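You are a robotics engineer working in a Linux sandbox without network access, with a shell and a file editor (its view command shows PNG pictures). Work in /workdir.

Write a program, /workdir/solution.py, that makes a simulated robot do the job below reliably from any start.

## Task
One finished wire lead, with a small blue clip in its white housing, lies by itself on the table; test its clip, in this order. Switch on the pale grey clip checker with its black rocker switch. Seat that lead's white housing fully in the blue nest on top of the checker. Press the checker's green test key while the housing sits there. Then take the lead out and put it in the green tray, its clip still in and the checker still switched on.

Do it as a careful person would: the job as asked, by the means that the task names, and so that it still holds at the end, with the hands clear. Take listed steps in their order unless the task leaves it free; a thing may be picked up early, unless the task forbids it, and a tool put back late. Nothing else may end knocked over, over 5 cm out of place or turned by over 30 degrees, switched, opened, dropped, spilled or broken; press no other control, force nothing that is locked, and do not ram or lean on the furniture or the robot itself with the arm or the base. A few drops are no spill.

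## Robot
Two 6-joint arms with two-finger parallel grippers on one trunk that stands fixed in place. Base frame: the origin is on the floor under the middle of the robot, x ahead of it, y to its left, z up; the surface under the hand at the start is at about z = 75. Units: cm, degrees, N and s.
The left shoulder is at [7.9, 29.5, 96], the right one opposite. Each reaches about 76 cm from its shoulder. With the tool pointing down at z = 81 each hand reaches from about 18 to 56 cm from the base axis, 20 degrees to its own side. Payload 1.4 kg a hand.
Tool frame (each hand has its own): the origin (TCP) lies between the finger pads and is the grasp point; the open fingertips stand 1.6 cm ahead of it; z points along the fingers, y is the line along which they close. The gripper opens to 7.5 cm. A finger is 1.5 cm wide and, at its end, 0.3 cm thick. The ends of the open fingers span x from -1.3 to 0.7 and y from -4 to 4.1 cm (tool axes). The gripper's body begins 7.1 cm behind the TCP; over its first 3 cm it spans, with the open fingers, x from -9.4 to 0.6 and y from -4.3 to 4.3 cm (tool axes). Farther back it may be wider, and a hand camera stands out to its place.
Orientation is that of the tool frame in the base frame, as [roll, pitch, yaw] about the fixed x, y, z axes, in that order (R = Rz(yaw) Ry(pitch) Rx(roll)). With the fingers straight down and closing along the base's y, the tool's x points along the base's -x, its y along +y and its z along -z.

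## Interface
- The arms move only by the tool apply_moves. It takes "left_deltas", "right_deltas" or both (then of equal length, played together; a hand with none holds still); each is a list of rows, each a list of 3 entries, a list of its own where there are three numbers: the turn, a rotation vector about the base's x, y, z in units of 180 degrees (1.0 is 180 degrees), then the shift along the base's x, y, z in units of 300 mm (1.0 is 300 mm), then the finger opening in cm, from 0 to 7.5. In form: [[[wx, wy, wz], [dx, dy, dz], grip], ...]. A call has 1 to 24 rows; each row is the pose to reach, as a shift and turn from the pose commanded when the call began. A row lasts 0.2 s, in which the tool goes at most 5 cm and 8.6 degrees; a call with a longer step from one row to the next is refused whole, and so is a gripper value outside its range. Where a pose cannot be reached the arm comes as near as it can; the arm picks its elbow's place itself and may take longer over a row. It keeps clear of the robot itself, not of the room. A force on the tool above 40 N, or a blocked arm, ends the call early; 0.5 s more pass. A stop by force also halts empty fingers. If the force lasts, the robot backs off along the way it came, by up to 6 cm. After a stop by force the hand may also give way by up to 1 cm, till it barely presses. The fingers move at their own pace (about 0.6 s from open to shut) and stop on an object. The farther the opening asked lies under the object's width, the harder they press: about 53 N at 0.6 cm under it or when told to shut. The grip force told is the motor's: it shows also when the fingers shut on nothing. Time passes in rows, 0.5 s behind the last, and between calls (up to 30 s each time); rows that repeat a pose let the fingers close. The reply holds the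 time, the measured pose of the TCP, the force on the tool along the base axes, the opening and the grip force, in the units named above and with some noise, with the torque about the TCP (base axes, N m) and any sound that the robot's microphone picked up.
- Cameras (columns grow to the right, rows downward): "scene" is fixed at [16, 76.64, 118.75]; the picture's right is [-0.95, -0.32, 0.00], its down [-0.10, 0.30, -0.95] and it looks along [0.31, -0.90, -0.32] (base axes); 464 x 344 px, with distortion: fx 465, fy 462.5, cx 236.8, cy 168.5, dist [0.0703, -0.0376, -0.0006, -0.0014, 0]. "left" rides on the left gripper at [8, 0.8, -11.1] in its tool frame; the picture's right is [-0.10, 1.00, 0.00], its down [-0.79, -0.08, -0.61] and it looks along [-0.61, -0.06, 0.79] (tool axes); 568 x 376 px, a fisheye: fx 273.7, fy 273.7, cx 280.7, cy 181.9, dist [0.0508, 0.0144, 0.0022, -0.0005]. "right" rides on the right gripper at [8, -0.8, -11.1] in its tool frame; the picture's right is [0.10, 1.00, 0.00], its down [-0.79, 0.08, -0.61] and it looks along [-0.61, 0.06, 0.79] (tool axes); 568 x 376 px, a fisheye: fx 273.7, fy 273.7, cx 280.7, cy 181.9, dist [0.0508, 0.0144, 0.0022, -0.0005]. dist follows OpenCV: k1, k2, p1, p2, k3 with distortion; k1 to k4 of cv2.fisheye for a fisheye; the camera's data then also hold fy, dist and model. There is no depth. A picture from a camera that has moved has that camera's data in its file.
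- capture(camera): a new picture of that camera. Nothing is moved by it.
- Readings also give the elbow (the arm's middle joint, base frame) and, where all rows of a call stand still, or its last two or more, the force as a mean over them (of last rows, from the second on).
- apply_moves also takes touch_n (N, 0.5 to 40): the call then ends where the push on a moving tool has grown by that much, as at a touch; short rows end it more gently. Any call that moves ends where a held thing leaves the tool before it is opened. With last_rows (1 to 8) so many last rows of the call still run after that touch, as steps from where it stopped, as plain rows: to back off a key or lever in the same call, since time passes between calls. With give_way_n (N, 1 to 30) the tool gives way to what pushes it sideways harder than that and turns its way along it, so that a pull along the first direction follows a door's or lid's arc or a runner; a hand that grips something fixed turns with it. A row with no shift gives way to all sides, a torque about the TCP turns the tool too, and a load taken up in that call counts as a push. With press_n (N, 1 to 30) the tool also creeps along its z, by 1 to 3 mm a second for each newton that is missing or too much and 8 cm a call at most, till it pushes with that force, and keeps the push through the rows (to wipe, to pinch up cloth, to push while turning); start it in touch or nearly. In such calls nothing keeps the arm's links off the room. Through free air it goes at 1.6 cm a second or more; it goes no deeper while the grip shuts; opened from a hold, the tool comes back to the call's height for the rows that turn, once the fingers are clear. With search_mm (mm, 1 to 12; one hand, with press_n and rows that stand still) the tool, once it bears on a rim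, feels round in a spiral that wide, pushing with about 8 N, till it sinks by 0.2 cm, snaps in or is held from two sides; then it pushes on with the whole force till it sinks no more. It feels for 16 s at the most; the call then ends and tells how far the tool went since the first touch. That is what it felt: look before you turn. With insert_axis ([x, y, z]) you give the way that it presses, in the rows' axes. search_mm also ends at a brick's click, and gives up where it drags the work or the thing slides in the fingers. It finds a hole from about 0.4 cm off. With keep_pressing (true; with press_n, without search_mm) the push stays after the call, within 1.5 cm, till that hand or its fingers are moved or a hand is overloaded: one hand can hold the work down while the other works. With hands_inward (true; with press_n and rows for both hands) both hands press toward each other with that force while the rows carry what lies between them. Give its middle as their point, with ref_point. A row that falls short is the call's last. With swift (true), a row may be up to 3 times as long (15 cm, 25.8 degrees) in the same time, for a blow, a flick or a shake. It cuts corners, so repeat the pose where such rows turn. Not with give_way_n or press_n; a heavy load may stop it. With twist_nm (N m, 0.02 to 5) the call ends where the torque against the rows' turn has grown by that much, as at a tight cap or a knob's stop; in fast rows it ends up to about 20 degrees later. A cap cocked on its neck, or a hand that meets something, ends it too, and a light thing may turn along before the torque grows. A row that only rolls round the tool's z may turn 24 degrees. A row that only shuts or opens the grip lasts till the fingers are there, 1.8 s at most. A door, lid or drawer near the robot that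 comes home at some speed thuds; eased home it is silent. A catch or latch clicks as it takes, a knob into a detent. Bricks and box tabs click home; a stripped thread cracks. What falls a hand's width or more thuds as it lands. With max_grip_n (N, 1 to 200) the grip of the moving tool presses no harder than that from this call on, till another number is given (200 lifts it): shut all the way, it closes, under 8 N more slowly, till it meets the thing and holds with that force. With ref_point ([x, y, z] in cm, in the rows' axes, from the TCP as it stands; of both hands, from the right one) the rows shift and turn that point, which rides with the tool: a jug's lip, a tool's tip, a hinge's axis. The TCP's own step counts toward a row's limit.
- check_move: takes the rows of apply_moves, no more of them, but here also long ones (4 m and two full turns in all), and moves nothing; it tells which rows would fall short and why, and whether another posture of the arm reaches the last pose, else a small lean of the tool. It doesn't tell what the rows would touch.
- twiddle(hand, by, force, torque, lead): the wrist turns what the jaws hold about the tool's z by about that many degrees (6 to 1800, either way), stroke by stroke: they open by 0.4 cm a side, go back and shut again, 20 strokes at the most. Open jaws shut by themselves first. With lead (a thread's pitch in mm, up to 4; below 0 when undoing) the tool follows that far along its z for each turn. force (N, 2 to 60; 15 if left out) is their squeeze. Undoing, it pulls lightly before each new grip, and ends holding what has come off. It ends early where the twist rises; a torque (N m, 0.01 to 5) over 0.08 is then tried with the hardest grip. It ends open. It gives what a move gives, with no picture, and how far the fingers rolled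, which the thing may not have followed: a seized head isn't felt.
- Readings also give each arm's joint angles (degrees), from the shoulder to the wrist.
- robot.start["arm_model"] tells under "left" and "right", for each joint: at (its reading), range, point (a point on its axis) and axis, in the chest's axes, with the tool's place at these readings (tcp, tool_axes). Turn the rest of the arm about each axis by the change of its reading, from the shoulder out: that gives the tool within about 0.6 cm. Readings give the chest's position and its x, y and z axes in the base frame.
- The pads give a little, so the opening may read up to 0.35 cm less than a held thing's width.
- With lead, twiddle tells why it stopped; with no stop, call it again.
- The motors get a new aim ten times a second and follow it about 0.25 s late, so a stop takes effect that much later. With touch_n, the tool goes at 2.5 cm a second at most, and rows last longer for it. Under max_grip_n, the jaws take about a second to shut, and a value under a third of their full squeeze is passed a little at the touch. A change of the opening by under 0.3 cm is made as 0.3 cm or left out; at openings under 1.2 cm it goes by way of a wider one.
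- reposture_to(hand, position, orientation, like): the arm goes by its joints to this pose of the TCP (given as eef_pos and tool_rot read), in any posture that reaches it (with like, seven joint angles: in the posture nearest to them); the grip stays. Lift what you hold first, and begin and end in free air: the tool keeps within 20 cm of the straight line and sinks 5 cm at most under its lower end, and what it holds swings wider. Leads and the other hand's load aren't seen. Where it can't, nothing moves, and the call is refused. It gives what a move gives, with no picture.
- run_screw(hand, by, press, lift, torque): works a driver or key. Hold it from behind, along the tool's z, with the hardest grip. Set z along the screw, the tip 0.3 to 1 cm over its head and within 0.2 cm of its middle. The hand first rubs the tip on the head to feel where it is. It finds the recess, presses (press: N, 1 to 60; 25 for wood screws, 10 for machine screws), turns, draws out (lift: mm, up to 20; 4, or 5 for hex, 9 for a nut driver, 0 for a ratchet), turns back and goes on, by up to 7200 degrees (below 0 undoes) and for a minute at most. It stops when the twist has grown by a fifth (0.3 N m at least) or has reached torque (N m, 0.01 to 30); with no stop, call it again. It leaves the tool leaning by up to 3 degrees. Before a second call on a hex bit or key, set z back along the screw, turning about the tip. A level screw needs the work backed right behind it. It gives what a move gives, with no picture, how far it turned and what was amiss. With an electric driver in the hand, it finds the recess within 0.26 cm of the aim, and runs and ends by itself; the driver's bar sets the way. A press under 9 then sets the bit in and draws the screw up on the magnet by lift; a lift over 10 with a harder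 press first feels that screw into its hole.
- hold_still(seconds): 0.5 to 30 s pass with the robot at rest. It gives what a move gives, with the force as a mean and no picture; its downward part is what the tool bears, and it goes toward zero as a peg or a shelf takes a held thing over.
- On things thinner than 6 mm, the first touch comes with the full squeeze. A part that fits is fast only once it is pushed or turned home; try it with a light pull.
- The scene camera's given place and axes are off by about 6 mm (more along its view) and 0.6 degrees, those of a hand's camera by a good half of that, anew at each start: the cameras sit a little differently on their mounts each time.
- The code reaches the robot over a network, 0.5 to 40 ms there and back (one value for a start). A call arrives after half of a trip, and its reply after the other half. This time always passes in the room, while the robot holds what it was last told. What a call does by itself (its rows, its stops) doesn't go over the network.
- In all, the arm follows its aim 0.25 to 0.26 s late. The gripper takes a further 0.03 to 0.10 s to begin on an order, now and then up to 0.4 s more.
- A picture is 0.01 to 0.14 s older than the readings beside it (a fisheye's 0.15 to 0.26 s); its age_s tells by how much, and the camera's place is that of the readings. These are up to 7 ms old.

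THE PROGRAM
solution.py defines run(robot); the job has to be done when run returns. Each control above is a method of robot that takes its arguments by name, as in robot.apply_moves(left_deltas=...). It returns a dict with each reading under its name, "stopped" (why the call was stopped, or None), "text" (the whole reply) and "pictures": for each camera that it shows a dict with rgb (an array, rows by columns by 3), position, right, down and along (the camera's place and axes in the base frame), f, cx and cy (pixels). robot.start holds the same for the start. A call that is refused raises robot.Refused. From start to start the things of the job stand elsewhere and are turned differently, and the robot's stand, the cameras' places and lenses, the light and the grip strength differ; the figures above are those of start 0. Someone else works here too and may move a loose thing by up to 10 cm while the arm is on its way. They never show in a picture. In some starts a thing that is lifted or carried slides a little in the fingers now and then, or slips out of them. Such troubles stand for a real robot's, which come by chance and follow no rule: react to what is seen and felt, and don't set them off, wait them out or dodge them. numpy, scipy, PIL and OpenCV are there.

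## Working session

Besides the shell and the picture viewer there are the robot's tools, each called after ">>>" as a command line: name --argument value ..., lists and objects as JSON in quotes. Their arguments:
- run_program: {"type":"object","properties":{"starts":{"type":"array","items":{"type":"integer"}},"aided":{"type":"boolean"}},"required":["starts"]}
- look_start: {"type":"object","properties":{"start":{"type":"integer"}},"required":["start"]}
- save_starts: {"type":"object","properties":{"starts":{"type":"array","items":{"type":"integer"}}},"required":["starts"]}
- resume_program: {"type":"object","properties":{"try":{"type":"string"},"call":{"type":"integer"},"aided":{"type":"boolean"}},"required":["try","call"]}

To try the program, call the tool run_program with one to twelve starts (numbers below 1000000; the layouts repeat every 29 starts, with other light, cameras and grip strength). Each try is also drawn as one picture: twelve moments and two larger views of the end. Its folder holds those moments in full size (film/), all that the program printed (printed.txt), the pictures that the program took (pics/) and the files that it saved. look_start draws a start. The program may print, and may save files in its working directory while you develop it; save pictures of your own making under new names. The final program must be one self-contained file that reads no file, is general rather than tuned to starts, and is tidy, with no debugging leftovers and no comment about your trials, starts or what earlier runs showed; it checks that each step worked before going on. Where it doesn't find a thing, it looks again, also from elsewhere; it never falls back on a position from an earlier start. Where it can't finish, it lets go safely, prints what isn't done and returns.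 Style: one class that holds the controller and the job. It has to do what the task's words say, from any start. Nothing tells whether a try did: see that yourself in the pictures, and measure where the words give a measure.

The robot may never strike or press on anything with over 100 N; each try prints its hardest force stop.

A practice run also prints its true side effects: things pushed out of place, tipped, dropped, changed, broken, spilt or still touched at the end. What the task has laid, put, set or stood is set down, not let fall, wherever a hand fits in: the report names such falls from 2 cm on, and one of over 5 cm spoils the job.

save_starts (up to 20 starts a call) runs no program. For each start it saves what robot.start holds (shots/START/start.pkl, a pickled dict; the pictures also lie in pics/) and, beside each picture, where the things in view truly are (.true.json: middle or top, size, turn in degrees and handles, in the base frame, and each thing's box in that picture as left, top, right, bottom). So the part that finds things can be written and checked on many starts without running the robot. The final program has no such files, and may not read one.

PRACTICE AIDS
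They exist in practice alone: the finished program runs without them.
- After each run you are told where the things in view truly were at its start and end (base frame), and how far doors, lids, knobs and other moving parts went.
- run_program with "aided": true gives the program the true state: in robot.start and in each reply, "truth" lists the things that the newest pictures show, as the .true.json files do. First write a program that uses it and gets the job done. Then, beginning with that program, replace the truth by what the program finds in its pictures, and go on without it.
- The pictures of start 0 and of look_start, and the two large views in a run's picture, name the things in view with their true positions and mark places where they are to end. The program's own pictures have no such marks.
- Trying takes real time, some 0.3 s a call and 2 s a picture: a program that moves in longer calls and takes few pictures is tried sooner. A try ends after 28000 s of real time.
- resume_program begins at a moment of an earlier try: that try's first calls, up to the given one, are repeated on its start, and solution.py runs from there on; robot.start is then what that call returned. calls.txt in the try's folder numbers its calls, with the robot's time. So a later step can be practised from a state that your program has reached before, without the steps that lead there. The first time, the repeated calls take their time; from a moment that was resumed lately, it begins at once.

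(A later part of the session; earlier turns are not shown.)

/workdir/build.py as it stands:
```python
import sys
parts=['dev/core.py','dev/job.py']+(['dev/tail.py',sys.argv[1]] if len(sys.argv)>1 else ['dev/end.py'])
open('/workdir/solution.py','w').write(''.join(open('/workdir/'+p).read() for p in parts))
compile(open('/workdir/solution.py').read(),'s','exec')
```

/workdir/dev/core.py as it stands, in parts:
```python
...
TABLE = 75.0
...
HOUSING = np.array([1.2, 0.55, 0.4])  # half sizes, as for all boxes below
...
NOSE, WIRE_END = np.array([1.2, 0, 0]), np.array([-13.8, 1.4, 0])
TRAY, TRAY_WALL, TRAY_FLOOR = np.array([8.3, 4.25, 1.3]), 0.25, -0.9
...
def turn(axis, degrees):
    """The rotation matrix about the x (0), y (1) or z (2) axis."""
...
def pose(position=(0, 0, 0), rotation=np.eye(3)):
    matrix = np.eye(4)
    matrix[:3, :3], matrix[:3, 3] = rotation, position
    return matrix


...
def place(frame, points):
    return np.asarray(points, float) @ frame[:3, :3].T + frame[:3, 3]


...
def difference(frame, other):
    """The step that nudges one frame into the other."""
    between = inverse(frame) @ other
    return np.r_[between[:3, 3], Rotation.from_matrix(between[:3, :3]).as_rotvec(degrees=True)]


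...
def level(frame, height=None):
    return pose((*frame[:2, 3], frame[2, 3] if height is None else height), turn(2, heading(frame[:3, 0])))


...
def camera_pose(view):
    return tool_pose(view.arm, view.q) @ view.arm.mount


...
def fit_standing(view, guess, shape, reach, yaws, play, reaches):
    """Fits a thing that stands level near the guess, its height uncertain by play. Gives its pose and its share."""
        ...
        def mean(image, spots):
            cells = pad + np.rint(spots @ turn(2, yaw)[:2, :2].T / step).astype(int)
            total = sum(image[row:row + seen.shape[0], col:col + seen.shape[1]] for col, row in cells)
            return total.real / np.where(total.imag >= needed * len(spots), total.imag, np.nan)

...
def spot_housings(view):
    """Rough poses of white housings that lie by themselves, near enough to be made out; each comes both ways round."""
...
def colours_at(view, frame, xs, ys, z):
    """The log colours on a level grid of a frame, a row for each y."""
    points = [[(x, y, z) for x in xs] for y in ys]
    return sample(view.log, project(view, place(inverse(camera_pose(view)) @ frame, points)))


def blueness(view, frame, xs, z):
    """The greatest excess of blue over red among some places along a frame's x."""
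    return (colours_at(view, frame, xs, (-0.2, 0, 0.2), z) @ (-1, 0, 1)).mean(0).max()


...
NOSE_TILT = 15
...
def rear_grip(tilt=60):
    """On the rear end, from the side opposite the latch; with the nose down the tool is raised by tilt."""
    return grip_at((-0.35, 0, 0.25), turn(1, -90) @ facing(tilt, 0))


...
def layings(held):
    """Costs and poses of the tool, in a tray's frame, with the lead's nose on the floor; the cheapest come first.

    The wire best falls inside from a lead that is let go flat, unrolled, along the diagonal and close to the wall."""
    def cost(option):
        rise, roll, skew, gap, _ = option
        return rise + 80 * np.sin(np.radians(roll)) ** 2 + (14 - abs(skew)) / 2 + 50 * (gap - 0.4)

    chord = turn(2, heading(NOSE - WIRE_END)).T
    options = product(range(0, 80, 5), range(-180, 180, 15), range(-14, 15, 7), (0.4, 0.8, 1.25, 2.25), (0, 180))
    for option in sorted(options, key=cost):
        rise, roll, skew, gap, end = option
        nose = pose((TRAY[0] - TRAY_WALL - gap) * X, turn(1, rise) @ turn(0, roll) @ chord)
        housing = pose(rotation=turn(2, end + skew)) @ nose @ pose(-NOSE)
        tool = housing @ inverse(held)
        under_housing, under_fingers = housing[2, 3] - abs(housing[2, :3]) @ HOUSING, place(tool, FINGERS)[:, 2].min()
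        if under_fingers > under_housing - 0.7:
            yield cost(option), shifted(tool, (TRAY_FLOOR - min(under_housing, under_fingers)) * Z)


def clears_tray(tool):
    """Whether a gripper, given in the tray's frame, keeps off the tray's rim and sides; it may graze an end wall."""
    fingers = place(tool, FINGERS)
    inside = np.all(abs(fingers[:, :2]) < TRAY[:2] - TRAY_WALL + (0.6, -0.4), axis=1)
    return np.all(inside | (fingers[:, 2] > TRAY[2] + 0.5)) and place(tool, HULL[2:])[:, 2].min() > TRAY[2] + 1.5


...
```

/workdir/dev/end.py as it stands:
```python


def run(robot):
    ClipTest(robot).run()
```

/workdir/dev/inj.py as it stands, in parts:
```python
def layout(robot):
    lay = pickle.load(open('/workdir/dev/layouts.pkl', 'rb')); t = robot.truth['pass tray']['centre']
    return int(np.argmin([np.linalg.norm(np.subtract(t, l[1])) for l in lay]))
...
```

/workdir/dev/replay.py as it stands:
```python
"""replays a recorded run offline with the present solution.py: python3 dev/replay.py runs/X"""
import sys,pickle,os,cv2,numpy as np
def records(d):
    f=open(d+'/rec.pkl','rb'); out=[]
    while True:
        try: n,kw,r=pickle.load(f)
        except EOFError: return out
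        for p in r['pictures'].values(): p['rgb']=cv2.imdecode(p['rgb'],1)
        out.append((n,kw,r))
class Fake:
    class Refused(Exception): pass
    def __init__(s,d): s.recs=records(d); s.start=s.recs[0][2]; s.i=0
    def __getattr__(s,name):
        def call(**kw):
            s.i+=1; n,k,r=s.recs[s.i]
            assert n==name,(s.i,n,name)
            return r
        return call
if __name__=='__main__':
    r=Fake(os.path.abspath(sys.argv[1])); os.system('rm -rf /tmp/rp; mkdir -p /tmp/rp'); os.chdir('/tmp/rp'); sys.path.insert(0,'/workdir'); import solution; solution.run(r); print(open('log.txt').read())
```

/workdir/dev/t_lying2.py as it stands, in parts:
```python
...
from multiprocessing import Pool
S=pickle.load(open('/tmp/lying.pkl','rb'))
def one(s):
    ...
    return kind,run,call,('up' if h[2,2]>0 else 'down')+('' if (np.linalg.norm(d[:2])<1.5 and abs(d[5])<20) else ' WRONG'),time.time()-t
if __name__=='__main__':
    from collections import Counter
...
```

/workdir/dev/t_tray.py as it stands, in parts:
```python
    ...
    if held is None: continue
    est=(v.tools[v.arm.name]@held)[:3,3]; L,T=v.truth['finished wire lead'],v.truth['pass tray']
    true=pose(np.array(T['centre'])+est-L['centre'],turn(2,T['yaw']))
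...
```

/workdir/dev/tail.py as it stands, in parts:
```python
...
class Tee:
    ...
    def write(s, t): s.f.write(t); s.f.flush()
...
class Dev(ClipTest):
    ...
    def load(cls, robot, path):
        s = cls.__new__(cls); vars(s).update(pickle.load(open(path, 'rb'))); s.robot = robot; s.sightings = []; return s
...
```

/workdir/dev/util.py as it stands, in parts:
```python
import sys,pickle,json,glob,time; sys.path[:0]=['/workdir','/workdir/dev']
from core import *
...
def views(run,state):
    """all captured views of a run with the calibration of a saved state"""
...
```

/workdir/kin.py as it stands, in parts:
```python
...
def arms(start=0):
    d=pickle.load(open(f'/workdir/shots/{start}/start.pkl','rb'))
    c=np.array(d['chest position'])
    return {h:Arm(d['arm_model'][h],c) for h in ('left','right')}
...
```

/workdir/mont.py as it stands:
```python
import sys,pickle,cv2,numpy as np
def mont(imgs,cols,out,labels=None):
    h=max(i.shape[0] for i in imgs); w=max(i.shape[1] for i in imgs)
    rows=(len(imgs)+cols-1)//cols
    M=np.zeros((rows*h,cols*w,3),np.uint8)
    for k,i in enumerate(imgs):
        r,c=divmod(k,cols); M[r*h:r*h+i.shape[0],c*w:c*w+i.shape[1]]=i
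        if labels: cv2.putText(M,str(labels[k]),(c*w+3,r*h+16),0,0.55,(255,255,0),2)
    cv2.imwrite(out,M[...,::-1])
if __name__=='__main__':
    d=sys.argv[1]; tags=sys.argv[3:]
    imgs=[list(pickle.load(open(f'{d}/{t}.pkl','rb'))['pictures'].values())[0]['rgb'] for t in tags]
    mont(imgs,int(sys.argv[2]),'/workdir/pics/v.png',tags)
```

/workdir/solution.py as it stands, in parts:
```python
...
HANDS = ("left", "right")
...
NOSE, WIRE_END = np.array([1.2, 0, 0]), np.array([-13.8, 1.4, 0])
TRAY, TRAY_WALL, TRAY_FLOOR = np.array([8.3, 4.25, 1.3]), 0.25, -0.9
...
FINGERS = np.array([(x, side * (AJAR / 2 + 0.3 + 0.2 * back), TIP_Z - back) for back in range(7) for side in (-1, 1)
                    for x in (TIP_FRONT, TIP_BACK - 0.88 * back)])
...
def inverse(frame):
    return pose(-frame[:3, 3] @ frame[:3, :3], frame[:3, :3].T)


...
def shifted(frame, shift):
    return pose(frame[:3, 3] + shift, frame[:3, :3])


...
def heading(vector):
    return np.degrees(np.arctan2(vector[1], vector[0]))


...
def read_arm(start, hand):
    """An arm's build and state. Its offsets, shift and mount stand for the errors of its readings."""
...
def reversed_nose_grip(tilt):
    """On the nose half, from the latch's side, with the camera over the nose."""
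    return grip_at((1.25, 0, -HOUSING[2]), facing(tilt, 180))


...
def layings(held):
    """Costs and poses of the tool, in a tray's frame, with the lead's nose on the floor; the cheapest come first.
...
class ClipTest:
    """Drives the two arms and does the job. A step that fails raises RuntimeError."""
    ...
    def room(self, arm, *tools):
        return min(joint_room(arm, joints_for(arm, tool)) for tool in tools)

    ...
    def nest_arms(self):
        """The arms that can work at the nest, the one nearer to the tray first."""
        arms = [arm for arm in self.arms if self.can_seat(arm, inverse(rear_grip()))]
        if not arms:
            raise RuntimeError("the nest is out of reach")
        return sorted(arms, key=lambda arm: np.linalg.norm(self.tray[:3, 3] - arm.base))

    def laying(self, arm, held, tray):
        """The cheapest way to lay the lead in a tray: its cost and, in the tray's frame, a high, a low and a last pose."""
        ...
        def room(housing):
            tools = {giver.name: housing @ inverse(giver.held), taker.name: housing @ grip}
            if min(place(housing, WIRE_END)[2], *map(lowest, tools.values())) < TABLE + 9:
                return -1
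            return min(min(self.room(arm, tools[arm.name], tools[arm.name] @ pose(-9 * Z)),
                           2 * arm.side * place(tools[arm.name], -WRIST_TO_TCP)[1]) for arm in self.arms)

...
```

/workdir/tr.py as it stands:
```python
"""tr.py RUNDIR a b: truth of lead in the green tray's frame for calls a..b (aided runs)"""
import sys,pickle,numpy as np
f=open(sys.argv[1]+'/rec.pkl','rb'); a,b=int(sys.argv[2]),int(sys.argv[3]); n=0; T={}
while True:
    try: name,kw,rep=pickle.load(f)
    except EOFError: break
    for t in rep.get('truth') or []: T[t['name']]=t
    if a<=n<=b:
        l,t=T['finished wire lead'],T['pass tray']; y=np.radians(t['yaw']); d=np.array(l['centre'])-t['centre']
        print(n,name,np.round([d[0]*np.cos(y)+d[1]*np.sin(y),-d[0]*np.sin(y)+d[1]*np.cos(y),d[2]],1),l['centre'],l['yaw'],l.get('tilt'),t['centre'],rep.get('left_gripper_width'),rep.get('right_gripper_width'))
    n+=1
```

```bash
cd /workdir && cat > dev/t_lying3.py <<'E'
import sys; sys.path.insert(0,'/workdir/dev')
from util import *
from multiprocessing import Pool
from collections import Counter
import os
def slim(v):
    v=copy.copy(v); v.arm=copy.copy(v.arm); v.reply=None; return v
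if not os.path.exists('/tmp/lying3.pkl'):
    S=[s for s in pickle.load(open('/tmp/lying.pkl','rb')) if s[0]!='tray']
    for st in (1,2,4,5,7,9):
        d=f'/workdir/runs/024_start{st}'; states=sorted(glob.glob(d+'/state_*.pkl'))
        s,V=views(d,states[1]); T={}
        for i,(n,kw,r) in enumerate(records(d)):
            for t in r.get('truth') or []: T[t['name']]=t
            l=T.get('finished wire lead')
            if i in V and i>60 and l['centre'][2]<76 and len([1 for q in S if q[1]==d])<14:
                v=V[i]; g=pose(l['centre'],turn(2,l['yaw']+90)); c=camera_pose(v)[:3,3]
                if np.linalg.norm(np.subtract(l['centre'],T['pass tray']['centre']))<8: continue
                near=np.linalg.norm(c-g[:3,3])<22
                if near and v.opening>2: S.append(('new near',d,i,slim(v),g))
                elif not near: S.append(('new far',d,i,slim(v),g))
    pickle.dump(S,open('/tmp/lying3.pkl','wb'))
S=pickle.load(open('/tmp/lying3.pkl','rb'))
def wire_margin(view,housing):
    out=[]
    for bend in range(-40,41,10):
        frame=housing@pose(-NOSE,turn(2,bend))
        across=(colours_at(view,frame,np.linspace(-0.8,-2.0,7),np.linspace(-0.9,0.9,13),-0.1)@(0,1,-1)).mean(1)
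        out.append(across[3:-3].max()-max(across[0],across[-1]))
    return out[4],max(out)
def clip_margin(view,housing):
    ends=np.linspace(1.0,1.75,6); margin=np.interp(np.linalg.norm(housing[:3,3]-camera_pose(view)[:3,3]),(20,32),(0.9,0.25))
    return blueness(view,housing,-ends,0.2)-blueness(view,housing,[0,*ends],0.2)-margin
def solid(view,housing):
    c=colours_at(view,housing,np.linspace(-0.8,0.8,5),(-0.3,0,0.3),0.28)[...,2]
    return np.percentile(c,80)-np.percentile(c,20)
def one(s):
    kind,run,call,v,g=s; out=[]
    near='near' in kind
    for guess in ([g] if near else list(spot_housings(v))):
        for shape in (housing_outline,body_outline):
            h,share=fit_standing(v,level(guess,TABLE+HOUSING[2]),shape,24 if near else 5,range(-20,21,5) if near else range(-40,41,5),0.05,(3,2,1.5))
            d=difference(level(g),level(h)); at=np.linalg.norm(d[:2])<2.2
            lab='true' if at and abs(d[5])<30 else 'rev' if at and abs(d[5])>150 else 'odd' if at else 'false'
            out.append((kind,run.split('/')[-1],call,lab,shape.__name__[0],share,clip_margin(v,h),*wire_margin(v,h),solid(v,h),np.linalg.norm(h[:3,3]-camera_pose(v)[:3,3])))
    return out
if __name__=='__main__':
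    print(Counter(s[0] for s in S))
    R=sum(Pool(2).map(one,S),[]); pickle.dump(R,open('/tmp/lying3_out.pkl','wb'))
    for key in sorted({(r[0],r[3],r[4]) for r in R}):
        A=np.array([r[5:] for r in R if (r[0],r[3],r[4])==key and r[5]>0.35])
        if len(A): print(key,len(A),'min',A.min(0),'max',A.max(0))
E
time python3 dev/t_lying3.py 2>&1 | cut -c1-170
```

```text
Counter({'up_near': 119, 'up_far': 36, 'new far': 26, 'new near': 24, 'down_near': 8, 'down_far': 2})
('down_far', 'false', 'b') 2 min [ 0.5  -0.32 -0.1   0.03  1.34 55.09] max [ 0.5  -0.2   0.03  0.03  1.34 55.09]
('down_far', 'false', 'h') 2 min [ 0.47 -0.27 -0.15  0.    0.59 55.09] max [ 0.5  -0.23 -0.02  0.03  1.65 55.4 ]
('down_far', 'rev', 'b') 2 min [ 0.58 -0.53 -0.02 -0.    0.09 35.59] max [ 0.83 -0.32 -0.02  0.02  0.11 35.7 ]
('down_far', 'rev', 'h') 2 min [ 0.47 -0.3  -0.02 -0.01  0.09 35.45] max [ 0.47 -0.25 -0.    0.02  0.12 35.67]
('down_far', 'true', 'b') 2 min [ 0.58 -0.26  0.26  0.26  0.09 35.59] max [ 0.83 -0.22  0.3   0.3   0.11 35.7 ]
('down_far', 'true', 'h') 2 min [ 0.72 -0.27  0.25  0.26  0.07 35.51] max [ 0.85 -0.26  0.33  0.33  0.13 35.69]
('down_near', 'true', 'b') 8 min [ 0.63 -0.93  0.48  0.48  0.03 14.4 ] max [ 0.87 -0.79  0.65  0.65  1.4  19.57]
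('down_near', 'true', 'h') 8 min [ 0.44 -1.    0.42  0.48  0.02 14.23] max [ 0.67 -0.74  0.66  0.66  1.15 19.55]
('new far', 'false', 'b') 22 min [ 0.4  -0.95 -0.2  -0.05  0.23 16.12] max [ 0.77  0.1   0.06  0.14  2.92 56.08]
('new far', 'false', 'h') 22 min [ 0.36 -1.07 -0.23 -0.03  0.14 15.84] max [ 0.62  0.34  0.05  0.12  2.63 56.11]
('new far', 'rev', 'b') 19 min [ 0.37 -2.18 -0.05  0.01  0.05 26.96] max [ 0.9  -0.26  0.1   0.22  1.54 51.16]
('new far', 'rev', 'h') 19 min [ 0.38 -1.9  -0.1  -0.    0.06 26.95] max [ 0.79 -0.13  0.28  0.28  1.5  50.97]
('new far', 'true', 'b') 19 min [ 0.37 -1.09 -0.18 -0.01  0.05 26.96] max [ 0.9   1.14  0.27  0.45  1.54 51.16]
('new far', 'true', 'h') 18 min [ 0.51 -0.51 -0.23  0.01  0.06 27.  ] max [ 0.9   1.02  0.28  0.44  0.49 45.1 ]
('new near', 'true', 'b') 24 min [ 0.43 -1.73 -0.23 -0.01  0.04 13.91] max [ 0.82  1.65  0.52  0.67  1.56 19.64]
('new near', 'true', 'h') 23 min [ 0.37 -1.45 -0.43 -0.01  0.04 13.69] max [ 0.94  1.7   0.52  0.72  1.79 19.69]
('up_far', 'false', 'b') 37 min [ 0.37 -1.3  -0.23 -0.05  0.18 48.47] max [ 0.78 -0.2   0.05  0.07  1.73 54.66]
('up_far', 'false', 'h') 35 min [ 0.36 -1.02 -0.5  -0.04  0.2  48.13] max [ 0.62  0.34  0.03  0.79  2.38 54.74]
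('up_far', 'rev', 'b') 34 min [ 0.38 -1.08 -0.03 -0.01  0.05 35.5 ] max [ 0.85 -0.43  0.01  0.05  0.94 47.73]
('up_far', 'rev', 'h') 33 min [ 0.37 -1.07 -0.05 -0.01  0.11 35.45] max [ 0.68 -0.25  0.02  0.05  0.62 47.63]
('up_far', 'true', 'b') 34 min [ 0.38 -0.1  -0.1   0.13  0.05 35.5 ] max [ 0.85  0.52  0.2   0.25  0.94 47.73]
('up_far', 'true', 'h') 36 min [ 0.53  0.15 -0.05  0.16  0.11 35.53] max [ 0.99  0.55  0.19  0.25  0.8  47.71]
('up_near', 'false', 'b') 4 min [ 0.38 -0.38 -0.27  0.11  0.19 16.67] max [ 0.67 -0.21  0.14  0.29  0.37 17.58]
('up_near', 'true', 'b') 115 min [ 0.45  0.77 -0.13  0.38  0.02 13.51] max [ 0.85  1.78  0.57  0.79  1.42 20.26]
('up_near', 'true', 'h') 119 min [ 0.46  0.79  0.24  0.38  0.02 13.64] max [ 0.96  1.85  0.55  0.77  1.5  20.32]
real	0m58.202s
user	1m28.058s
sys	0m7.895s
```

```bash
cd /workdir && python3 - <<'E'
import pickle,numpy as np
R=pickle.load(open('/tmp/lying3_out.pkl','rb'))
for r in R:
    if r[5]>0.35 and r[10]<48 and ((r[0].startswith('new') and r[3]=='true' and r[4]=='h') or (r[3]!='true' and (r[6]>0 or r[8]>0.08))): print(r[0],r[1][4:],*r[2:5],np.round(r[5:],2))
E
```

```text
up_near start3 60 false b [ 0.52 -0.36  0.14  0.15  0.19 16.74]
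up_near start3 70 false b [ 0.67 -0.38 -0.27  0.29  0.37 17.58]
up_near start123456 67 false b [ 0.52 -0.28  0.07  0.11  0.23 16.88]
up_near start123456 79 false b [ 0.38 -0.21 -0.    0.12  0.21 16.67]
new far start1 74 true h [ 0.78  0.54  0.2   0.24  0.11 36.25]
new near start1 76 true h [ 0.57  1.2   0.35  0.46  0.08 19.31]
new near start1 78 true h [ 0.75  1.62  0.38  0.51  0.43 15.77]
new near start1 83 true h [ 0.71  1.7   0.35  0.6   0.69 14.24]
new far start2 80 true h [ 0.75 -0.2  -0.04  0.21  0.1  38.93]
new far start2 93 false h [ 4.6e-01  0.0e+00 -1.0e-02  1.0e-02  5.3e-01  4.8e+01]
new far start2 97 true h [ 0.61  0.39 -0.17  0.35  0.16 38.08]
new far start2 99 true h [ 0.9   0.27 -0.21  0.35  0.08 34.08]
new far start2 101 true h [ 0.58  0.65  0.04  0.34  0.36 35.65]
new far start2 104 true h [ 0.67 -0.1  -0.13  0.36  0.08 27.63]
new far start2 106 true h [ 0.65 -0.16 -0.23  0.35  0.08 39.35]
new far start2 109 true h [ 6.900e-01 -1.000e-02  2.800e-01  2.900e-01  2.800e-01  4.342e+01]
new far start2 111 true h [ 0.51  1.02 -0.23  0.44  0.06 27.  ]
new far start2 113 true h [ 0.61  0.41 -0.11  0.22  0.14 37.89]
new far start4 88 true h [ 0.56  0.26  0.18  0.19  0.49 38.06]
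new near start4 90 true h [ 0.65  0.73  0.35  0.35  0.05 18.88]
new near start4 92 true h [ 0.65  1.09  0.46  0.46  0.04 15.54]
new near start4 95 true h [ 0.74  1.17  0.35  0.45  0.24 13.94]
new near start5 63 true h [ 0.94  1.52  0.52  0.72  0.74 14.82]
new far start5 150 rev h [ 0.38 -0.13 -0.08  0.16  1.24 47.3 ]
new far start5 150 rev b [ 0.82 -0.36 -0.05  0.22  1.37 47.57]
new far start5 154 true h [ 6.400e-01 -2.700e-01 -1.000e-02  2.000e-02  2.000e-01  3.468e+01]
new far start5 154 rev h [ 0.79 -0.29  0.1   0.16  0.14 34.68]
new far start5 154 rev b [ 0.8  -0.28  0.07  0.15  0.18 34.62]
new far start5 156 true h [ 6.500e-01 -2.500e-01  1.000e-02  1.000e-02  2.200e-01  4.489e+01]
new far start5 156 false h [ 0.5   0.08 -0.05  0.12  1.62 45.83]
new far start5 156 false b [4.700e-01 1.000e-01 2.000e-02 1.200e-01 1.460e+00 4.591e+01]
new near start5 159 true h [ 4.800e-01  6.800e-01 -4.300e-01  1.000e-02  5.100e-01  1.543e+01]
new near start5 161 true h [ 0.39 -1.16 -0.23  0.04  0.08 14.91]
new near start5 164 true h [ 0.48 -1.02 -0.34  0.16  0.13 13.69]
new far start7 105 rev h [ 0.68 -0.2   0.28  0.28  0.3  35.85]
new far start7 105 rev b [ 0.67 -0.26  0.1   0.13  0.85 36.23]
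new far start7 105 true h [ 6.700e-01 -5.100e-01  1.000e-02  1.000e-02  4.300e-01  3.611e+01]
new near start7 107 true h [ 0.47 -0.96 -0.    0.02  0.2  19.05]
new near start7 109 true h [ 3.700e-01 -1.450e+00 -3.000e-02  1.000e-02  6.300e-01  1.608e+01]
new near start7 119 true h [ 0.41 -1.4  -0.    0.12  1.58 15.64]
new near start7 124 true h [ 4.200e-01 -9.200e-01 -1.000e-02 -1.000e-02  9.100e-01  1.587e+01]
new near start7 134 true h [ 0.57 -1.16  0.02  0.02  1.79 15.67]
new far start7 161 true h [ 0.82  0.56  0.18  0.2   0.12 35.71]
new near start7 163 true h [ 0.85  1.17  0.3   0.34  0.1  19.69]
new near start7 165 true h [ 0.76  1.41  0.28  0.44  0.56 16.28]
new near start7 175 true h [ 0.74  1.57  0.24  0.41  0.67 15.95]
new near start7 181 true h [ 0.81  1.13  0.23  0.43  0.83 16.21]
new near start7 185 true h [ 0.81  1.2   0.24  0.39  0.54 15.82]
new far start7 229 true h [ 8.90e-01 -2.00e-02 -4.00e-02  1.50e-01  2.20e-01  4.51e+01]
new far start7 231 true h [ 0.89  0.26  0.17  0.22  0.17 38.56]
new far start9 65 true h [ 0.87  0.58  0.2   0.22  0.09 35.93]
new near start9 67 true h [ 0.79  1.32  0.25  0.36  0.08 18.85]
new near start9 69 true h [ 0.82  1.52  0.3   0.43  0.95 15.45]
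new near start9 72 true h [ 0.71  1.6   0.31  0.48  1.32 13.98]
```

```bash
cd /workdir && for s in 21 24 0 3; do echo == $s; grep -A30 TEST runs/024_start$s/log.txt | grep -E "laying|pushed|PUT|HAND|grasped|found green" | cut -c1-130; done; cat endpics.py dev/t_plan2.py; python3 endpics.py 024
```

```text
== 21
[92 177s f35]   laying left 55.0 [-6.78  1.58  0.35] [172.4  54.6 156.8]
[102 193s f37]   grasped right 0.95 [-0.58  0.    0.25] ([62.7, -5.3, 80.6], -90.0, 0, None)
[107 200s f40]   found green tray [62.58  7.56 76.47] [ 0.   0.  13.1]
[107 200s f40]   laying right 68.0 [-7.08 -0.98  0.4 ] [168.7  64.5 174.5]
[107 200s f40]   laying left 14.0 [-6.41  0.9  -0.26] [  0.9  10.  178.4]
[119 221s f42]   grasped left 0.95 [ 1.31  0.   -0.39] ([37.3, -0.7, 100.8], 8.0, 19, None)
[121 225s f42] HAND_OVER {'power'} ([37.3, -0.7, 100.8], 8.0, 20, None)
[121 225s f42] PUT_IN_TRAY {'power'} ([37.3, -0.7, 100.8], 8.0, 20, None)
[125 236s f43]   found green tray [62.28  7.14 76.16] [ 0.   0.  12.6]
[125 236s f43]   laying left 14.0 [-6.41  0.9  -0.26] [  0.9  10.  178.4]
[129 242s f44]   pushed [54.8   6.82 75.77] [8.8, -4.2, 2.2]
[134 248s f45] PUT_IN_TRAY {'power'} ([57.5, 7.2, 75.9], 102.0, 86, None)
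== 24
[109 196s f42]   laying right 74.0 [-7.17 -0.99  0.41] [165.7  69.3 171.7]
[117 205s f44]   grasped right 0.98 [-0.35  0.    0.21] ([67.7, -0.3, 80.6], -90.0, 0, None)
[123 217s f47]   found green tray [60.78 12.53 76.05] [ 0.   0.  24.5]
[123 217s f47]   laying right 74.0 [-7.2   0.77  0.41] [165.7  69.3 157.7]
[123 217s f47]   laying left 4.0 [-6.39  0.9  -0.5 ] [  0.    0.  178.3]
[136 241s f49]   grasped left 0.96 [ 1.25  0.   -0.42] ([34.8, -0.2, 100.5], 9.0, 19, None)
[138 244s f49] HAND_OVER {'power'} ([34.8, -0.2, 100.5], 9.0, 19, None)
[138 244s f49] PUT_IN_TRAY {'power'} ([34.8, -0.2, 100.5], 9.0, 19, None)
[142 255s f50]   found green tray [60.79 12.95 76.01] [ 0.   0.  24.8]
[142 255s f50]   laying left 4.0 [-6.39  0.9  -0.48] [  0.    0.  178.3]
[146 262s f51]   pushed [53.18 10.73 76.16] [2.1, -0.7, 3.5]
[151 268s f52] PUT_IN_TRAY {'power'} ([53.5, 12.4, 75.8], 114.0, 90, None)
== 0
[103 192s f41]   laying left 45.0 [-6.63  1.54  0.26] [174.7  44.8 158.5]
[112 208s f43]   grasped right 0.98 [-0.52  0.    0.19] ([62.7, 4.7, 80.7], -90.0, 2, None)
[118 220s f46]   found green tray [62.26 17.24 76.29] [ 0.   0.  16.7]
[118 220s f46]   laying right inf None
[118 220s f46]   laying left 4.0 [-6.39  0.9  -0.5 ] [  0.    0.  178.3]
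[133 248s f48]   grasped left 0.96 [ 1.28  0.   -0.37] ([36.7, -0.7, 100.3], 8.0, 19, None)
[135 252s f48] HAND_OVER {'power'} ([36.6, -0.7, 100.3], 8.0, 19, None)
[135 252s f48] PUT_IN_TRAY {'power'} ([36.6, -0.7, 100.3], 8.0, 19, None)
[139 263s f49]   found green tray [62.25 17.6  76.32] [ 0.   0.  17.1]
[139 263s f49]   laying left 4.0 [-6.39  0.9  -0.5 ] [  0.    0.  178.3]
[143 270s f50]   pushed [54.7  16.22 76.05] [5.6, -2.4, 2.6]
[148 276s f51] PUT_IN_TRAY {'power'} ([56.8, 16.6, 76.0], 105.0, 97, None)
== 3
[106 196s f35]   laying right inf None
[114 207s f37]   grasped right 0.95 [-0.55  0.    0.18] ([67.7, -5.3, 80.6], -91.0, 0, None)
[120 219s f40]   found green tray [67.    9.62 76.16] [  0.    0.  112.9]
[120 219s f40]   laying right inf None
[120 219s f40]   laying left 23.0 [ 6.4  -0.88  0.35] [-29.9   2.7  -2.4]
[132 245s f42]   grasped left 0.95 [ 1.32  0.   -0.37] ([36.9, 0.1, 100.3], 9.0, 19, None)
[134 249s f42] HAND_OVER {'power'} ([36.9, 0.0, 100.3], 9.0, 19, None)
[134 249s f42] PUT_IN_TRAY {'power'} ([36.9, 0.0, 100.3], 9.0, 19, None)
[138 260s f43]   found green tray [66.99  9.89 76.15] [  0.   0. 113.]
[138 260s f43]   laying left 27.0 [ 6.46 -0.1   0.33] [-29.9   2.7   4.6]
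[143 268s f44]   pushed [63.72 16.91 76.08] [-5.1, 1.5, 2.0]
[148 275s f45] PUT_IN_TRAY {'power'} ([65.2, 16.4, 75.9], 25.0, 95, None)
"""endpics.py RUNNO: crop of the tray in the last captured picture of each start"""
import sys,glob; sys.path.insert(0,'/workdir/dev')
from util import *
imgs=[]
for d in sorted(glob.glob(f'/workdir/runs/{sys.argv[1]}_*'),key=lambda s:int(s.split('start')[-1])):
    st,V=views(d,sorted(glob.glob(d+'/state_*'))[-1]); v=V[max(V)]; t=find_tray(v)
    if t is None: t=st['tray']
    g=np.stack(np.meshgrid(np.arange(-11,11,.05),np.arange(7,-7,-.05),[0.]),-1)[:,:,0]
    px=project(v,place(inverse(camera_pose(v))@t,g)); o=sample(rgb(v),px,cv2.INTER_CUBIC); cv2.putText(o,d.split('_')[-1],(3,16),0,0.55,(255,255,0),2); imgs.append(o)
mont(imgs,4,'/workdir/pics/p.png')
import sys,pickle,time; sys.path.insert(0,'/workdir'); import os; os.chdir('/tmp')
from solution import *
from multiprocessing import Pool
lay=pickle.load(open('/workdir/dev/layouts.pkl','rb'))
def desc(l,held):
    if not l.way: return '-'
    h=l.way[-1]@held; n=place(h,NOSE)
    return f'{l.cost:.0f}: {np.degrees(np.arcsin(-h[2,0])):.0f}/{np.degrees(np.arctan2(h[2,1],h[2,2])):.0f} {n[0]:.1f},{n[1]:.1f}'
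def one(s):
    c,t,yaw=lay[s]
    st=pickle.load(open(f'/workdir/shots/{s}/start.pkl','rb'))
    j=ClipTest.__new__(ClipTest); j.arms=[read_arm(st,h) for h in HANDS]; j.tested=False
    j.checker=pose(c+(23.5,7.7,5.3)); j.tray=pose(t,turn(2,yaw)); j.lead=pose(c); a=j.nest_arms()
    return f'{s} {[x.name[0] for x in a]} '+' | '.join(n+' '+desc(j.laying(x,inverse(g),j.tray),inverse(g)) for n,x,g in [('R',a[0],rear_grip()),('N8',j.arms[0],grip_at((1.35,0,-.4),facing(8,180))),('N15',j.arms[0],reversed_nose_grip(15)),('N20',j.arms[0],grip_at((1.2,0,-.4),facing(20,180)))])
print('\n'.join(Pool(8).map(one,range(29))))
```

View /workdir/pics/p.png

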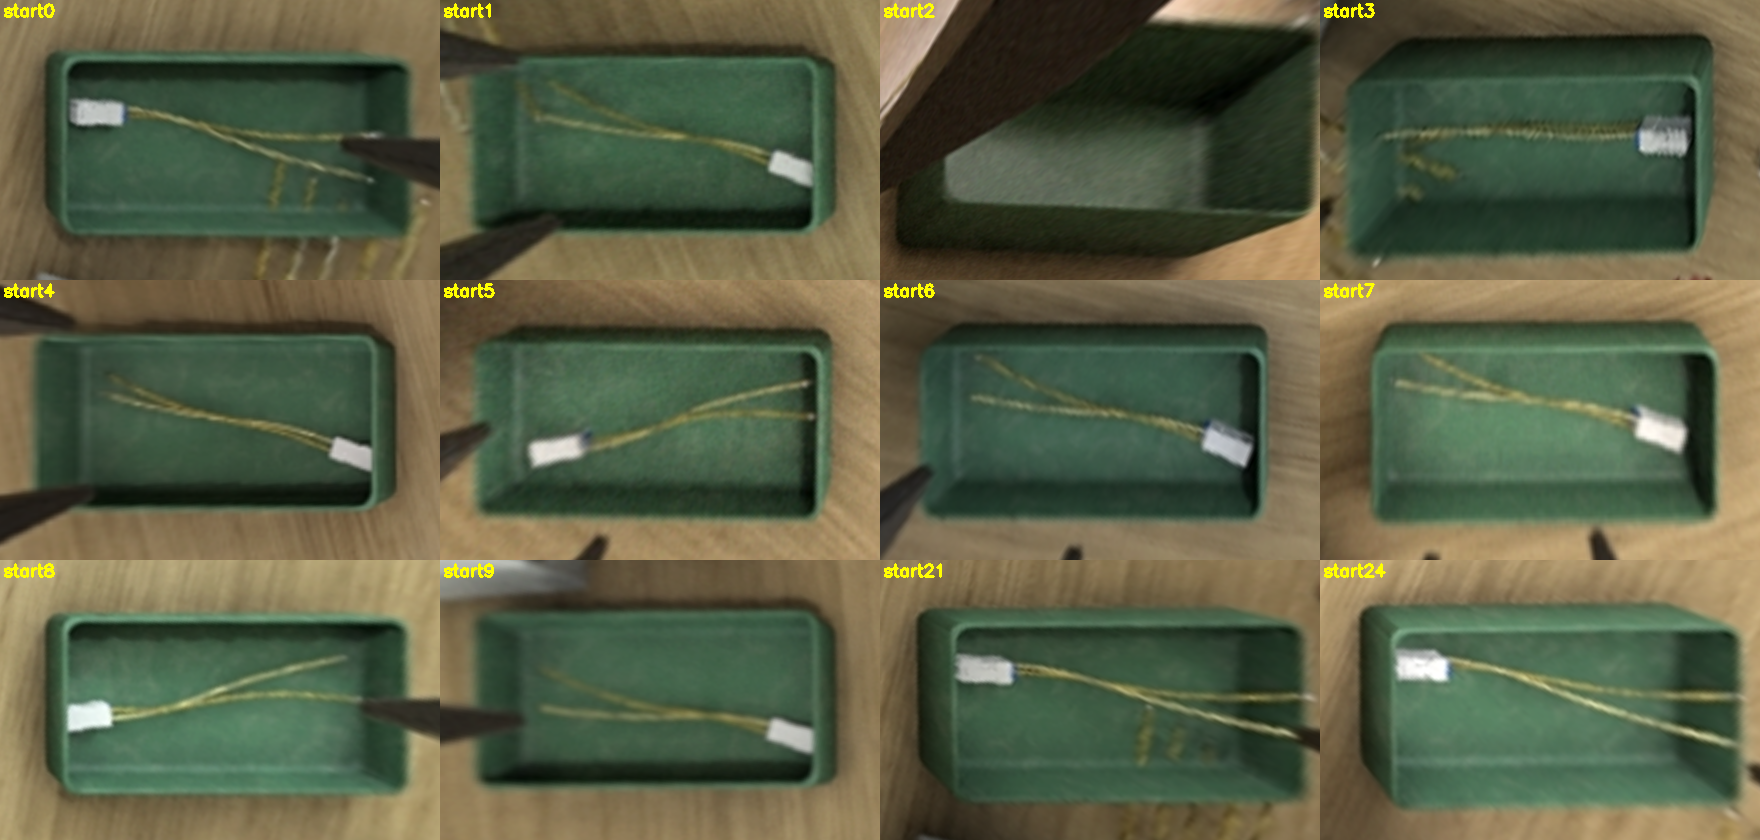

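```bash
cd /workdir && python3 tr.py runs/024_start24 144 151; python3 tr.py runs/024_start21 127 134;  python3 tr.py runs/024_start0 141 147; python3 tr.py runs/024_start7 337 343; python3 - <<'E'
import pickle
f=open('runs/024_start24/rec.pkl','rb')
name,kw,rep=pickle.load(f)
for t in rep['truth']:
    if t['name'] in('pass tray','finished wire lead'): print(t)
E
```

```text
144 capture [ 4.7 -0.9  3.8] [54.7, 12.4, 80.1] 114.0 89 [59.3, 13.6, 76.3] None None
145 apply_moves [ 4.9 -0.9  0.2] [54.5, 12.4, 76.5] 115.0 89 [59.3, 13.6, 76.3] 0.96 2.78
146 apply_moves [ 5.6 -1.1 -0.5] [53.8, 12.2, 75.8] 115.0 89 [59.3, 13.6, 76.3] 0.96 2.78
147 apply_moves [ 5.7 -1.2 -0.4] [53.5, 12.3, 75.9] 115.0 89 [59.2, 13.6, 76.3] 0.96 2.78
148 apply_moves [ 5.6 -1.5 -0.5] [53.5, 12.4, 75.8] 114.0 90 [59.2, 13.5, 76.3] 2.75 2.78
149 apply_moves [ 5.6 -1.5 -0.5] [53.5, 12.4, 75.8] 114.0 90 [59.2, 13.5, 76.3] 2.75 2.78
150 apply_moves [ 5.6 -1.5 -0.5] [53.5, 12.4, 75.8] 114.0 90 [59.2, 13.5, 76.3] 2.75 2.78
151 capture [ 5.6 -1.5 -0.5] [53.5, 12.4, 75.8] 114.0 90 [59.2, 13.5, 76.3] None None
127 capture [ 5.1 -0.7  4.6] [58.4, 6.7, 81.0] 101.0 80 [63.5, 7.2, 76.4] None None
128 apply_moves [ 5.  -0.9  0.6] [58.4, 6.9, 77.0] 101.0 80 [63.5, 7.2, 76.4] 0.95 2.85
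129 apply_moves [ 5.5 -1.3 -0.4] [57.7, 7.2, 76.0] 102.0 80 [63.3, 7.2, 76.4] 0.95 2.85
130 apply_moves [ 5.4 -1.4 -0.3] [57.6, 7.3, 76.1] 102.0 80 [63.2, 7.2, 76.4] 0.95 2.85
131 apply_moves [ 5.6 -1.3 -0.5] [57.5, 7.2, 75.9] 102.0 86 [63.2, 7.2, 76.4] 2.75 2.85
132 apply_moves [ 5.6 -1.3 -0.5] [57.5, 7.2, 75.9] 102.0 86 [63.2, 7.2, 76.4] 2.75 2.85
133 apply_moves [ 5.6 -1.3 -0.5] [57.5, 7.2, 75.9] 102.0 86 [63.2, 7.2, 76.4] 2.75 2.85
134 capture [ 5.6 -1.3 -0.5] [57.5, 7.2, 75.9] 102.0 86 [63.2, 7.2, 76.4] None None
141 capture [-5.2  1.1  4. ] [57.7, 16.7, 80.4] 105.0 90 [63.0, 17.2, 76.4] None None
142 apply_moves [-5.1  1.   0.1] [57.8, 16.7, 76.5] 105.0 90 [63.0, 17.2, 76.4] 0.96 2.78
143 apply_moves [-5.8  1.  -0.6] [57.1, 16.5, 75.8] 105.0 89 [62.9, 17.2, 76.4] 0.96 2.78
144 apply_moves [-5.8  1.2 -0.5] [56.9, 16.6, 75.9] 105.0 90 [62.8, 17.2, 76.4] 0.96 2.78
145 apply_moves [-5.9  1.2 -0.4] [56.8, 16.6, 76.0] 105.0 97 [62.8, 17.2, 76.4] 2.76 2.78
146 apply_moves [-5.9  1.2 -0.4] [56.8, 16.6, 76.0] 105.0 97 [62.8, 17.2, 76.4] 2.76 2.78
147 apply_moves [-5.9  1.2 -0.4] [56.8, 16.6, 76.0] 105.0 97 [62.8, 17.2, 76.4] 2.76 2.78
337 capture [-4.9  1.4  4.4] [40.7, 19.8, 80.7] 143.0 84 [37.7, 15.7, 76.3] None None
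338 apply_moves [-5.   1.1  0.5] [40.4, 20.0, 76.8] 142.0 84 [37.7, 15.7, 76.3] 0.99 2.85
339 apply_moves [-5.9  1.1 -0.1] [40.8, 20.9, 76.2] 142.0 84 [37.7, 15.7, 76.3] 0.99 2.85
340 apply_moves [-6.   1.1  0.1] [40.8, 21.0, 76.4] 142.0 84 [37.7, 15.7, 76.3] 0.99 2.85
341 apply_moves [-5.9  0.9 -0.5] [40.6, 20.9, 75.8] 142.0 90 [37.7, 15.7, 76.3] 2.79 2.85
342 apply_moves [-5.9  0.9 -0.5] [40.6, 20.9, 75.8] 142.0 90 [37.7, 15.7, 76.3] 2.79 2.85
343 apply_moves [-5.9  0.9 -0.5] [40.6, 20.9, 75.8] 142.0 90 [37.7, 15.7, 76.3] 2.79 2.85
{'name': 'finished wire lead', 'centre': [44.2, -8.0, 75.4], 'size': [1.1, 0.8, 2.4], 'yaw': -90.0, 'tilt': 90, 'foot_top_z': [75.0, 75.8]}
{'name': 'pass tray', 'centre': [59.3, 13.6, 76.3], 'size': [16.6, 8.5, 2.6], 'yaw': -155.0, 'tilt': 0, 'foot_top_z': [75.0, 77.6]}
```

```bash
cd /workdir && cat > dev/t_plan3.py <<'E'
import sys,pickle,time; sys.path.insert(0,'/workdir'); import os; os.chdir('/tmp')
from solution import *
lay=pickle.load(open('/workdir/dev/layouts.pkl','rb'))
chord = turn(2, heading(NOSE - WIRE_END)).T
for s in (0,3,5,21,24):
    c,t,yaw=lay[s]
    st=pickle.load(open(f'/workdir/shots/{s}/start.pkl','rb'))
    j=ClipTest.__new__(ClipTest); j.arms=[read_arm(st,h) for h in HANDS]; tray=pose(t,turn(2,yaw)); held=inverse(reversed_nose_grip(15))
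    print(s,np.round(t,1),yaw)
    for end in (0,180):
      for roll in (0,-30,30):
        row=[]
        for rise in (-20,-15,-10,-5,0,5,10):
            best=-9
            for skew in (-7,0,7):
                h=pose(rotation=turn(2,end+skew))@pose(7.65*X-0.4*Z,turn(1,rise)@turn(0,roll)@chord)@pose(-NOSE); tool=h@inverse(held)
                best=max(best,j.room(j.arms[0],tray@tool,tray@shifted(tool,5*Z)))
            row.append(round(best))
        if max(row)>0: print('  ',end,roll,row)
E
python3 dev/t_plan3.py
```

```text
0 [63.  17.2 76.4] 17.0
   180 0 [-1, -1, -1, 5, 14, 20, 25]
   180 30 [16, 21, 25, 28, 32, 35, 37]
3 [67.6 10.5 76.4] -66.0
   180 -30 [1, 9, 14, 17, 20, 23, 27]
5 [56.6 15.  76.3] 127.0
   0 0 [4, 13, 19, 24, 28, 31, 35]
   0 -30 [32, 35, 38, 40, 42, 45, 47]
   0 30 [-1, -1, -1, -1, -1, 8, 14]
21 [63.5  7.2 76.4] -167.0
   0 0 [-1, -1, -1, -1, -1, 6, 14]
   0 30 [5, 12, 18, 22, 25, 29, 32]
24 [59.3 13.6 76.3] -155.0
   0 0 [-1, -1, 5, 13, 19, 23, 27]
   0 30 [28, 30, 33, 35, 38, 40, 42]
```

```bash
cd /workdir && cat > dev/t_plan2.py <<'E'
import sys,pickle,time; sys.path.insert(0,'/workdir'); import os; os.chdir('/tmp')
from solution import *
from multiprocessing import Pool
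lay=pickle.load(open('/workdir/dev/layouts.pkl','rb'))
def desc(l,held):
    if not l.way: return '-'
    h=l.way[-1]@held; n=place(h,NOSE)
    return f'{l.cost:.0f}: {np.degrees(np.arcsin(-h[2,0])):.0f}/{np.degrees(np.arctan2(h[2,1],h[2,2])):.0f} {n[0]:.1f},{n[1]:.1f}'
def one(s):
    c,t,yaw=lay[s]
    st=pickle.load(open(f'/workdir/shots/{s}/start.pkl','rb'))
    j=ClipTest.__new__(ClipTest); j.arms=[read_arm(st,h) for h in HANDS]; j.tested=False
    j.checker=pose(c+(23.5,7.7,5.3)); j.tray=pose(t,turn(2,yaw)); j.lead=pose(c); a=j.nest_arms()
    r=j.laying(a[0],inverse(rear_grip()),j.tray); g=inverse(reversed_nose_grip(NOSE_TILT))
    return f'{s}{a[0].name[0]} '+desc(r,inverse(rear_grip()))+(' N '+desc(j.laying(j.arms[0],g,j.tray),g) if r.cost>28 else '')
print(' | '.join(Pool(2).map(one,range(29))))
E
python3 dev/t_plan2.py
python3 - <<'E'
import re
p='/workdir/dev/core.py'; s=open(p).read()
s=s.replace("return rise + 80 * np.sin","return max(rise, -rise / 2) + 80 * np.sin")
s=s.replace("options = product(range(0, 80, 5),","options = product(range(-15, 80, 5),")
s=s.replace("""keeps off the tray's rim and sides; it may graze an end wall.\"\"\"""","""keeps off the tray's rim and walls.\"\"\"""")
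s=s.replace("TRAY[:2] - TRAY_WALL + (0.6, -0.4)","TRAY[:2] - TRAY_WALL - (0, 0.4)")
open(p,'w').write(s)
E
python3 build.py; python3 dev/t_plan2.py
```

```text
0l 50: 50/174 -7.4,1.9 N 4: -0/-0 -7.6,0.9 | 1l 35: 35/176 7.4,-1.9 N 4: -0/-0 7.6,-0.9 | 2l 15: 11/-166 -7.4,1.9 | 3r - N 23: 3/-30 -7.6,0.9 | 4l 5: 5/180 -7.4,1.9 | 5l 25: 19/163 7.4,-1.9 | 6l 5: 5/180 7.4,-1.9 | 7l 5: 5/180 7.4,-1.9 | 8l 15: 11/-166 7.4,1.9 | 9l 30: 30/177 7.4,-1.9 N 4: -0/-0 7.6,-0.9 | 10l 15: 11/-166 -7.4,1.9 | 11l 5: 5/180 7.4,-1.9 | 12l 20: 20/178 -7.4,1.9 | 13l 20: 16/-166 7.4,1.9 | 14l 5: 5/180 -7.4,1.9 | 15l 35: 35/176 -7.4,1.9 N 4: -0/-0 -7.6,0.9 | 16l 5: 5/180 7.4,-1.9 | 17l 5: 5/180 7.4,1.9 | 18l 30: 30/177 7.4,-1.9 N 4: -0/-0 7.6,-0.9 | 19l 5: 5/180 -7.4,1.9 | 20l 5: 5/180 7.4,-1.9 | 21l 60: 60/171 7.4,-1.9 N 14: 10/1 7.6,-0.9 | 22l 40: 40/176 -7.4,1.9 N 4: -0/-0 -7.6,0.9 | 23l 10: 10/179 7.4,-1.9 | 24l 45: 28/-152 7.4,1.9 N 4: -0/-0 7.6,-0.9 | 25l 5: 5/180 -7.4,-1.9 | 26l 20: 14/164 7.4,-1.9 | 27l 15: 11/-166 -7.4,-1.9 | 28l 35: 35/176 -7.4,1.9 N 4: -0/-0 -7.6,0.9
0l 50: 50/174 -7.4,1.9 N 11: -6/14 -7.6,0.9 | 1l 35: 35/176 7.4,-1.9 N 8: -10/-1 7.6,-0.9 | 2l 15: 11/-166 -7.4,1.9 | 3r - N 47: 3/-30 -7.2,0.0 | 4l 5: 5/180 -7.4,1.9 | 5l 25: 19/163 7.4,-1.9 | 6l 5: 5/180 7.4,-1.9 | 7l 5: 5/180 7.4,-1.9 | 8l 15: 11/-166 7.4,1.9 | 9l 30: 30/177 7.4,-1.9 N 8: -10/-1 7.6,-0.9 | 10l 15: 11/-166 -7.4,1.9 | 11l 5: 5/180 7.4,-1.9 | 12l 20: 20/178 -7.4,1.9 | 13l 20: 16/-166 7.4,1.9 | 14l 5: 5/180 -7.4,1.9 | 15l 35: 35/176 -7.4,1.9 N 8: -10/-1 -7.6,0.9 | 16l 5: 5/180 7.4,-1.9 | 17l 5: 5/180 7.4,1.9 | 18l 30: 30/177 7.4,-1.9 N 8: -10/-1 7.6,-0.9 | 19l 5: 5/180 -7.4,1.9 | 20l 5: 5/180 7.4,-1.9 | 21l 60: 60/171 7.4,-1.9 N 56: 10/1 6.7,-0.8 | 22l 40: 40/176 -7.4,1.9 N 8: -10/-1 -7.6,0.9 | 23l 10: 10/179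 7.4,-1.9 | 24l 45: 28/-152 7.4,1.9 N 11: -6/14 7.6,-0.9 | 25l 5: 5/180 -7.4,-1.9 | 26l 20: 14/164 7.4,-1.9 | 27l 15: 11/-166 -7.4,-1.9 | 28l 35: 35/176 -7.4,1.9 N 8: -10/-1 -7.6,0.9
```

```bash
cd /workdir && cat > dev/t_plan3.py <<'E'
import sys,pickle,time; sys.path.insert(0,'/workdir'); import os; os.chdir('/tmp')
from solution import *
lay=pickle.load(open('/workdir/dev/layouts.pkl','rb'))
for s in (3,21):
    c,t,yaw=lay[s]
    st=pickle.load(open(f'/workdir/shots/{s}/start.pkl','rb'))
    j=ClipTest.__new__(ClipTest); j.arms=[read_arm(st,h) for h in HANDS]; tray=pose(t,turn(2,yaw)); held=inverse(reversed_nose_grip(15)); n=0
    for cost,tool in layings(held):
        inward = -np.sign(place(tool @ held, NOSE)[0]) * X
        r=j.room(j.arms[0],tray@tool,tray@shifted(tool,inward+5*Z))
        f=place(tool,FINGERS); f=f[f[:,2]<TRAY[2]+0.5]; h=tool@held; m=TRAY[:2]-TRAY_WALL-abs(f[:,:2]).max(0)
        if r>5 and m[0]>-0.25 and cost<50 and n<9: n+=1; print(s,round(cost),f'{np.degrees(np.arcsin(-h[2,0])):.0f}/{np.degrees(np.arctan2(h[2,1],h[2,2])):.0f}',place(h,NOSE).round(1),'room',round(r),'margins',m.round(2))
E
python3 dev/t_plan3.py
```

```text
3 20 3/-30 [-7.4 -1.9  0.3] room 15 margins [-0.16 -1.2 ]
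3 22 -2/-30 [-7.4 -1.9  0.3] room 7 margins [-0.04 -1.18]
3 23 3/-30 [-7.6 -0.9  0.3] room 17 margins [-0.19 -0.28]
3 26 -2/-30 [-7.6 -0.9  0.3] room 11 margins [-0.06 -0.27]
3 27 3/-30 [-7.6  0.   0.3] room 18 margins [-0.21  0.7 ]
3 29 -2/-30 [-7.6  0.   0.3] room 14 margins [-0.12  0.7 ]
3 32 -7/-31 [-7.6  0.   0.3] room 8 margins [-0.03  0.51]
3 40 3/-30 [-7.  -1.8  0.3] room 13 margins [ 0.22 -1.1 ]
3 42 -2/-30 [-7.  -1.8  0.3] room 5 margins [ 0.35 -1.08]
21 5 -1/15 [ 7.4 -1.9 -0.1] room 7 margins [ 0.09 -0.8 ]
21 9 -1/15 [ 7.6 -0.9 -0.1] room 9 margins [-0.23  0.18]
21 10 4/15 [ 7.4 -1.9 -0.1] room 16 margins [-0.   -0.84]
21 15 9/16 [ 7.4 -1.9 -0.1] room 22 margins [-0.09 -0.88]
21 20 -3/30 [ 7.4 -1.9  0.3] room 16 margins [ 0.17 -1.17]
21 20 14/16 [ 7.4 -1.9 -0.1] room 27 margins [-0.17 -0.91]
21 22 -8/29 [ 7.4 -1.9  0.3] room 8 margins [ 0.29 -1.15]
21 23 -3/30 [ 7.6 -0.9  0.3] room 19 margins [-0.19 -0.2 ]
21 25 2/30 [ 7.4 -1.9  0.3] room 21 margins [ 0.04 -1.19]
```

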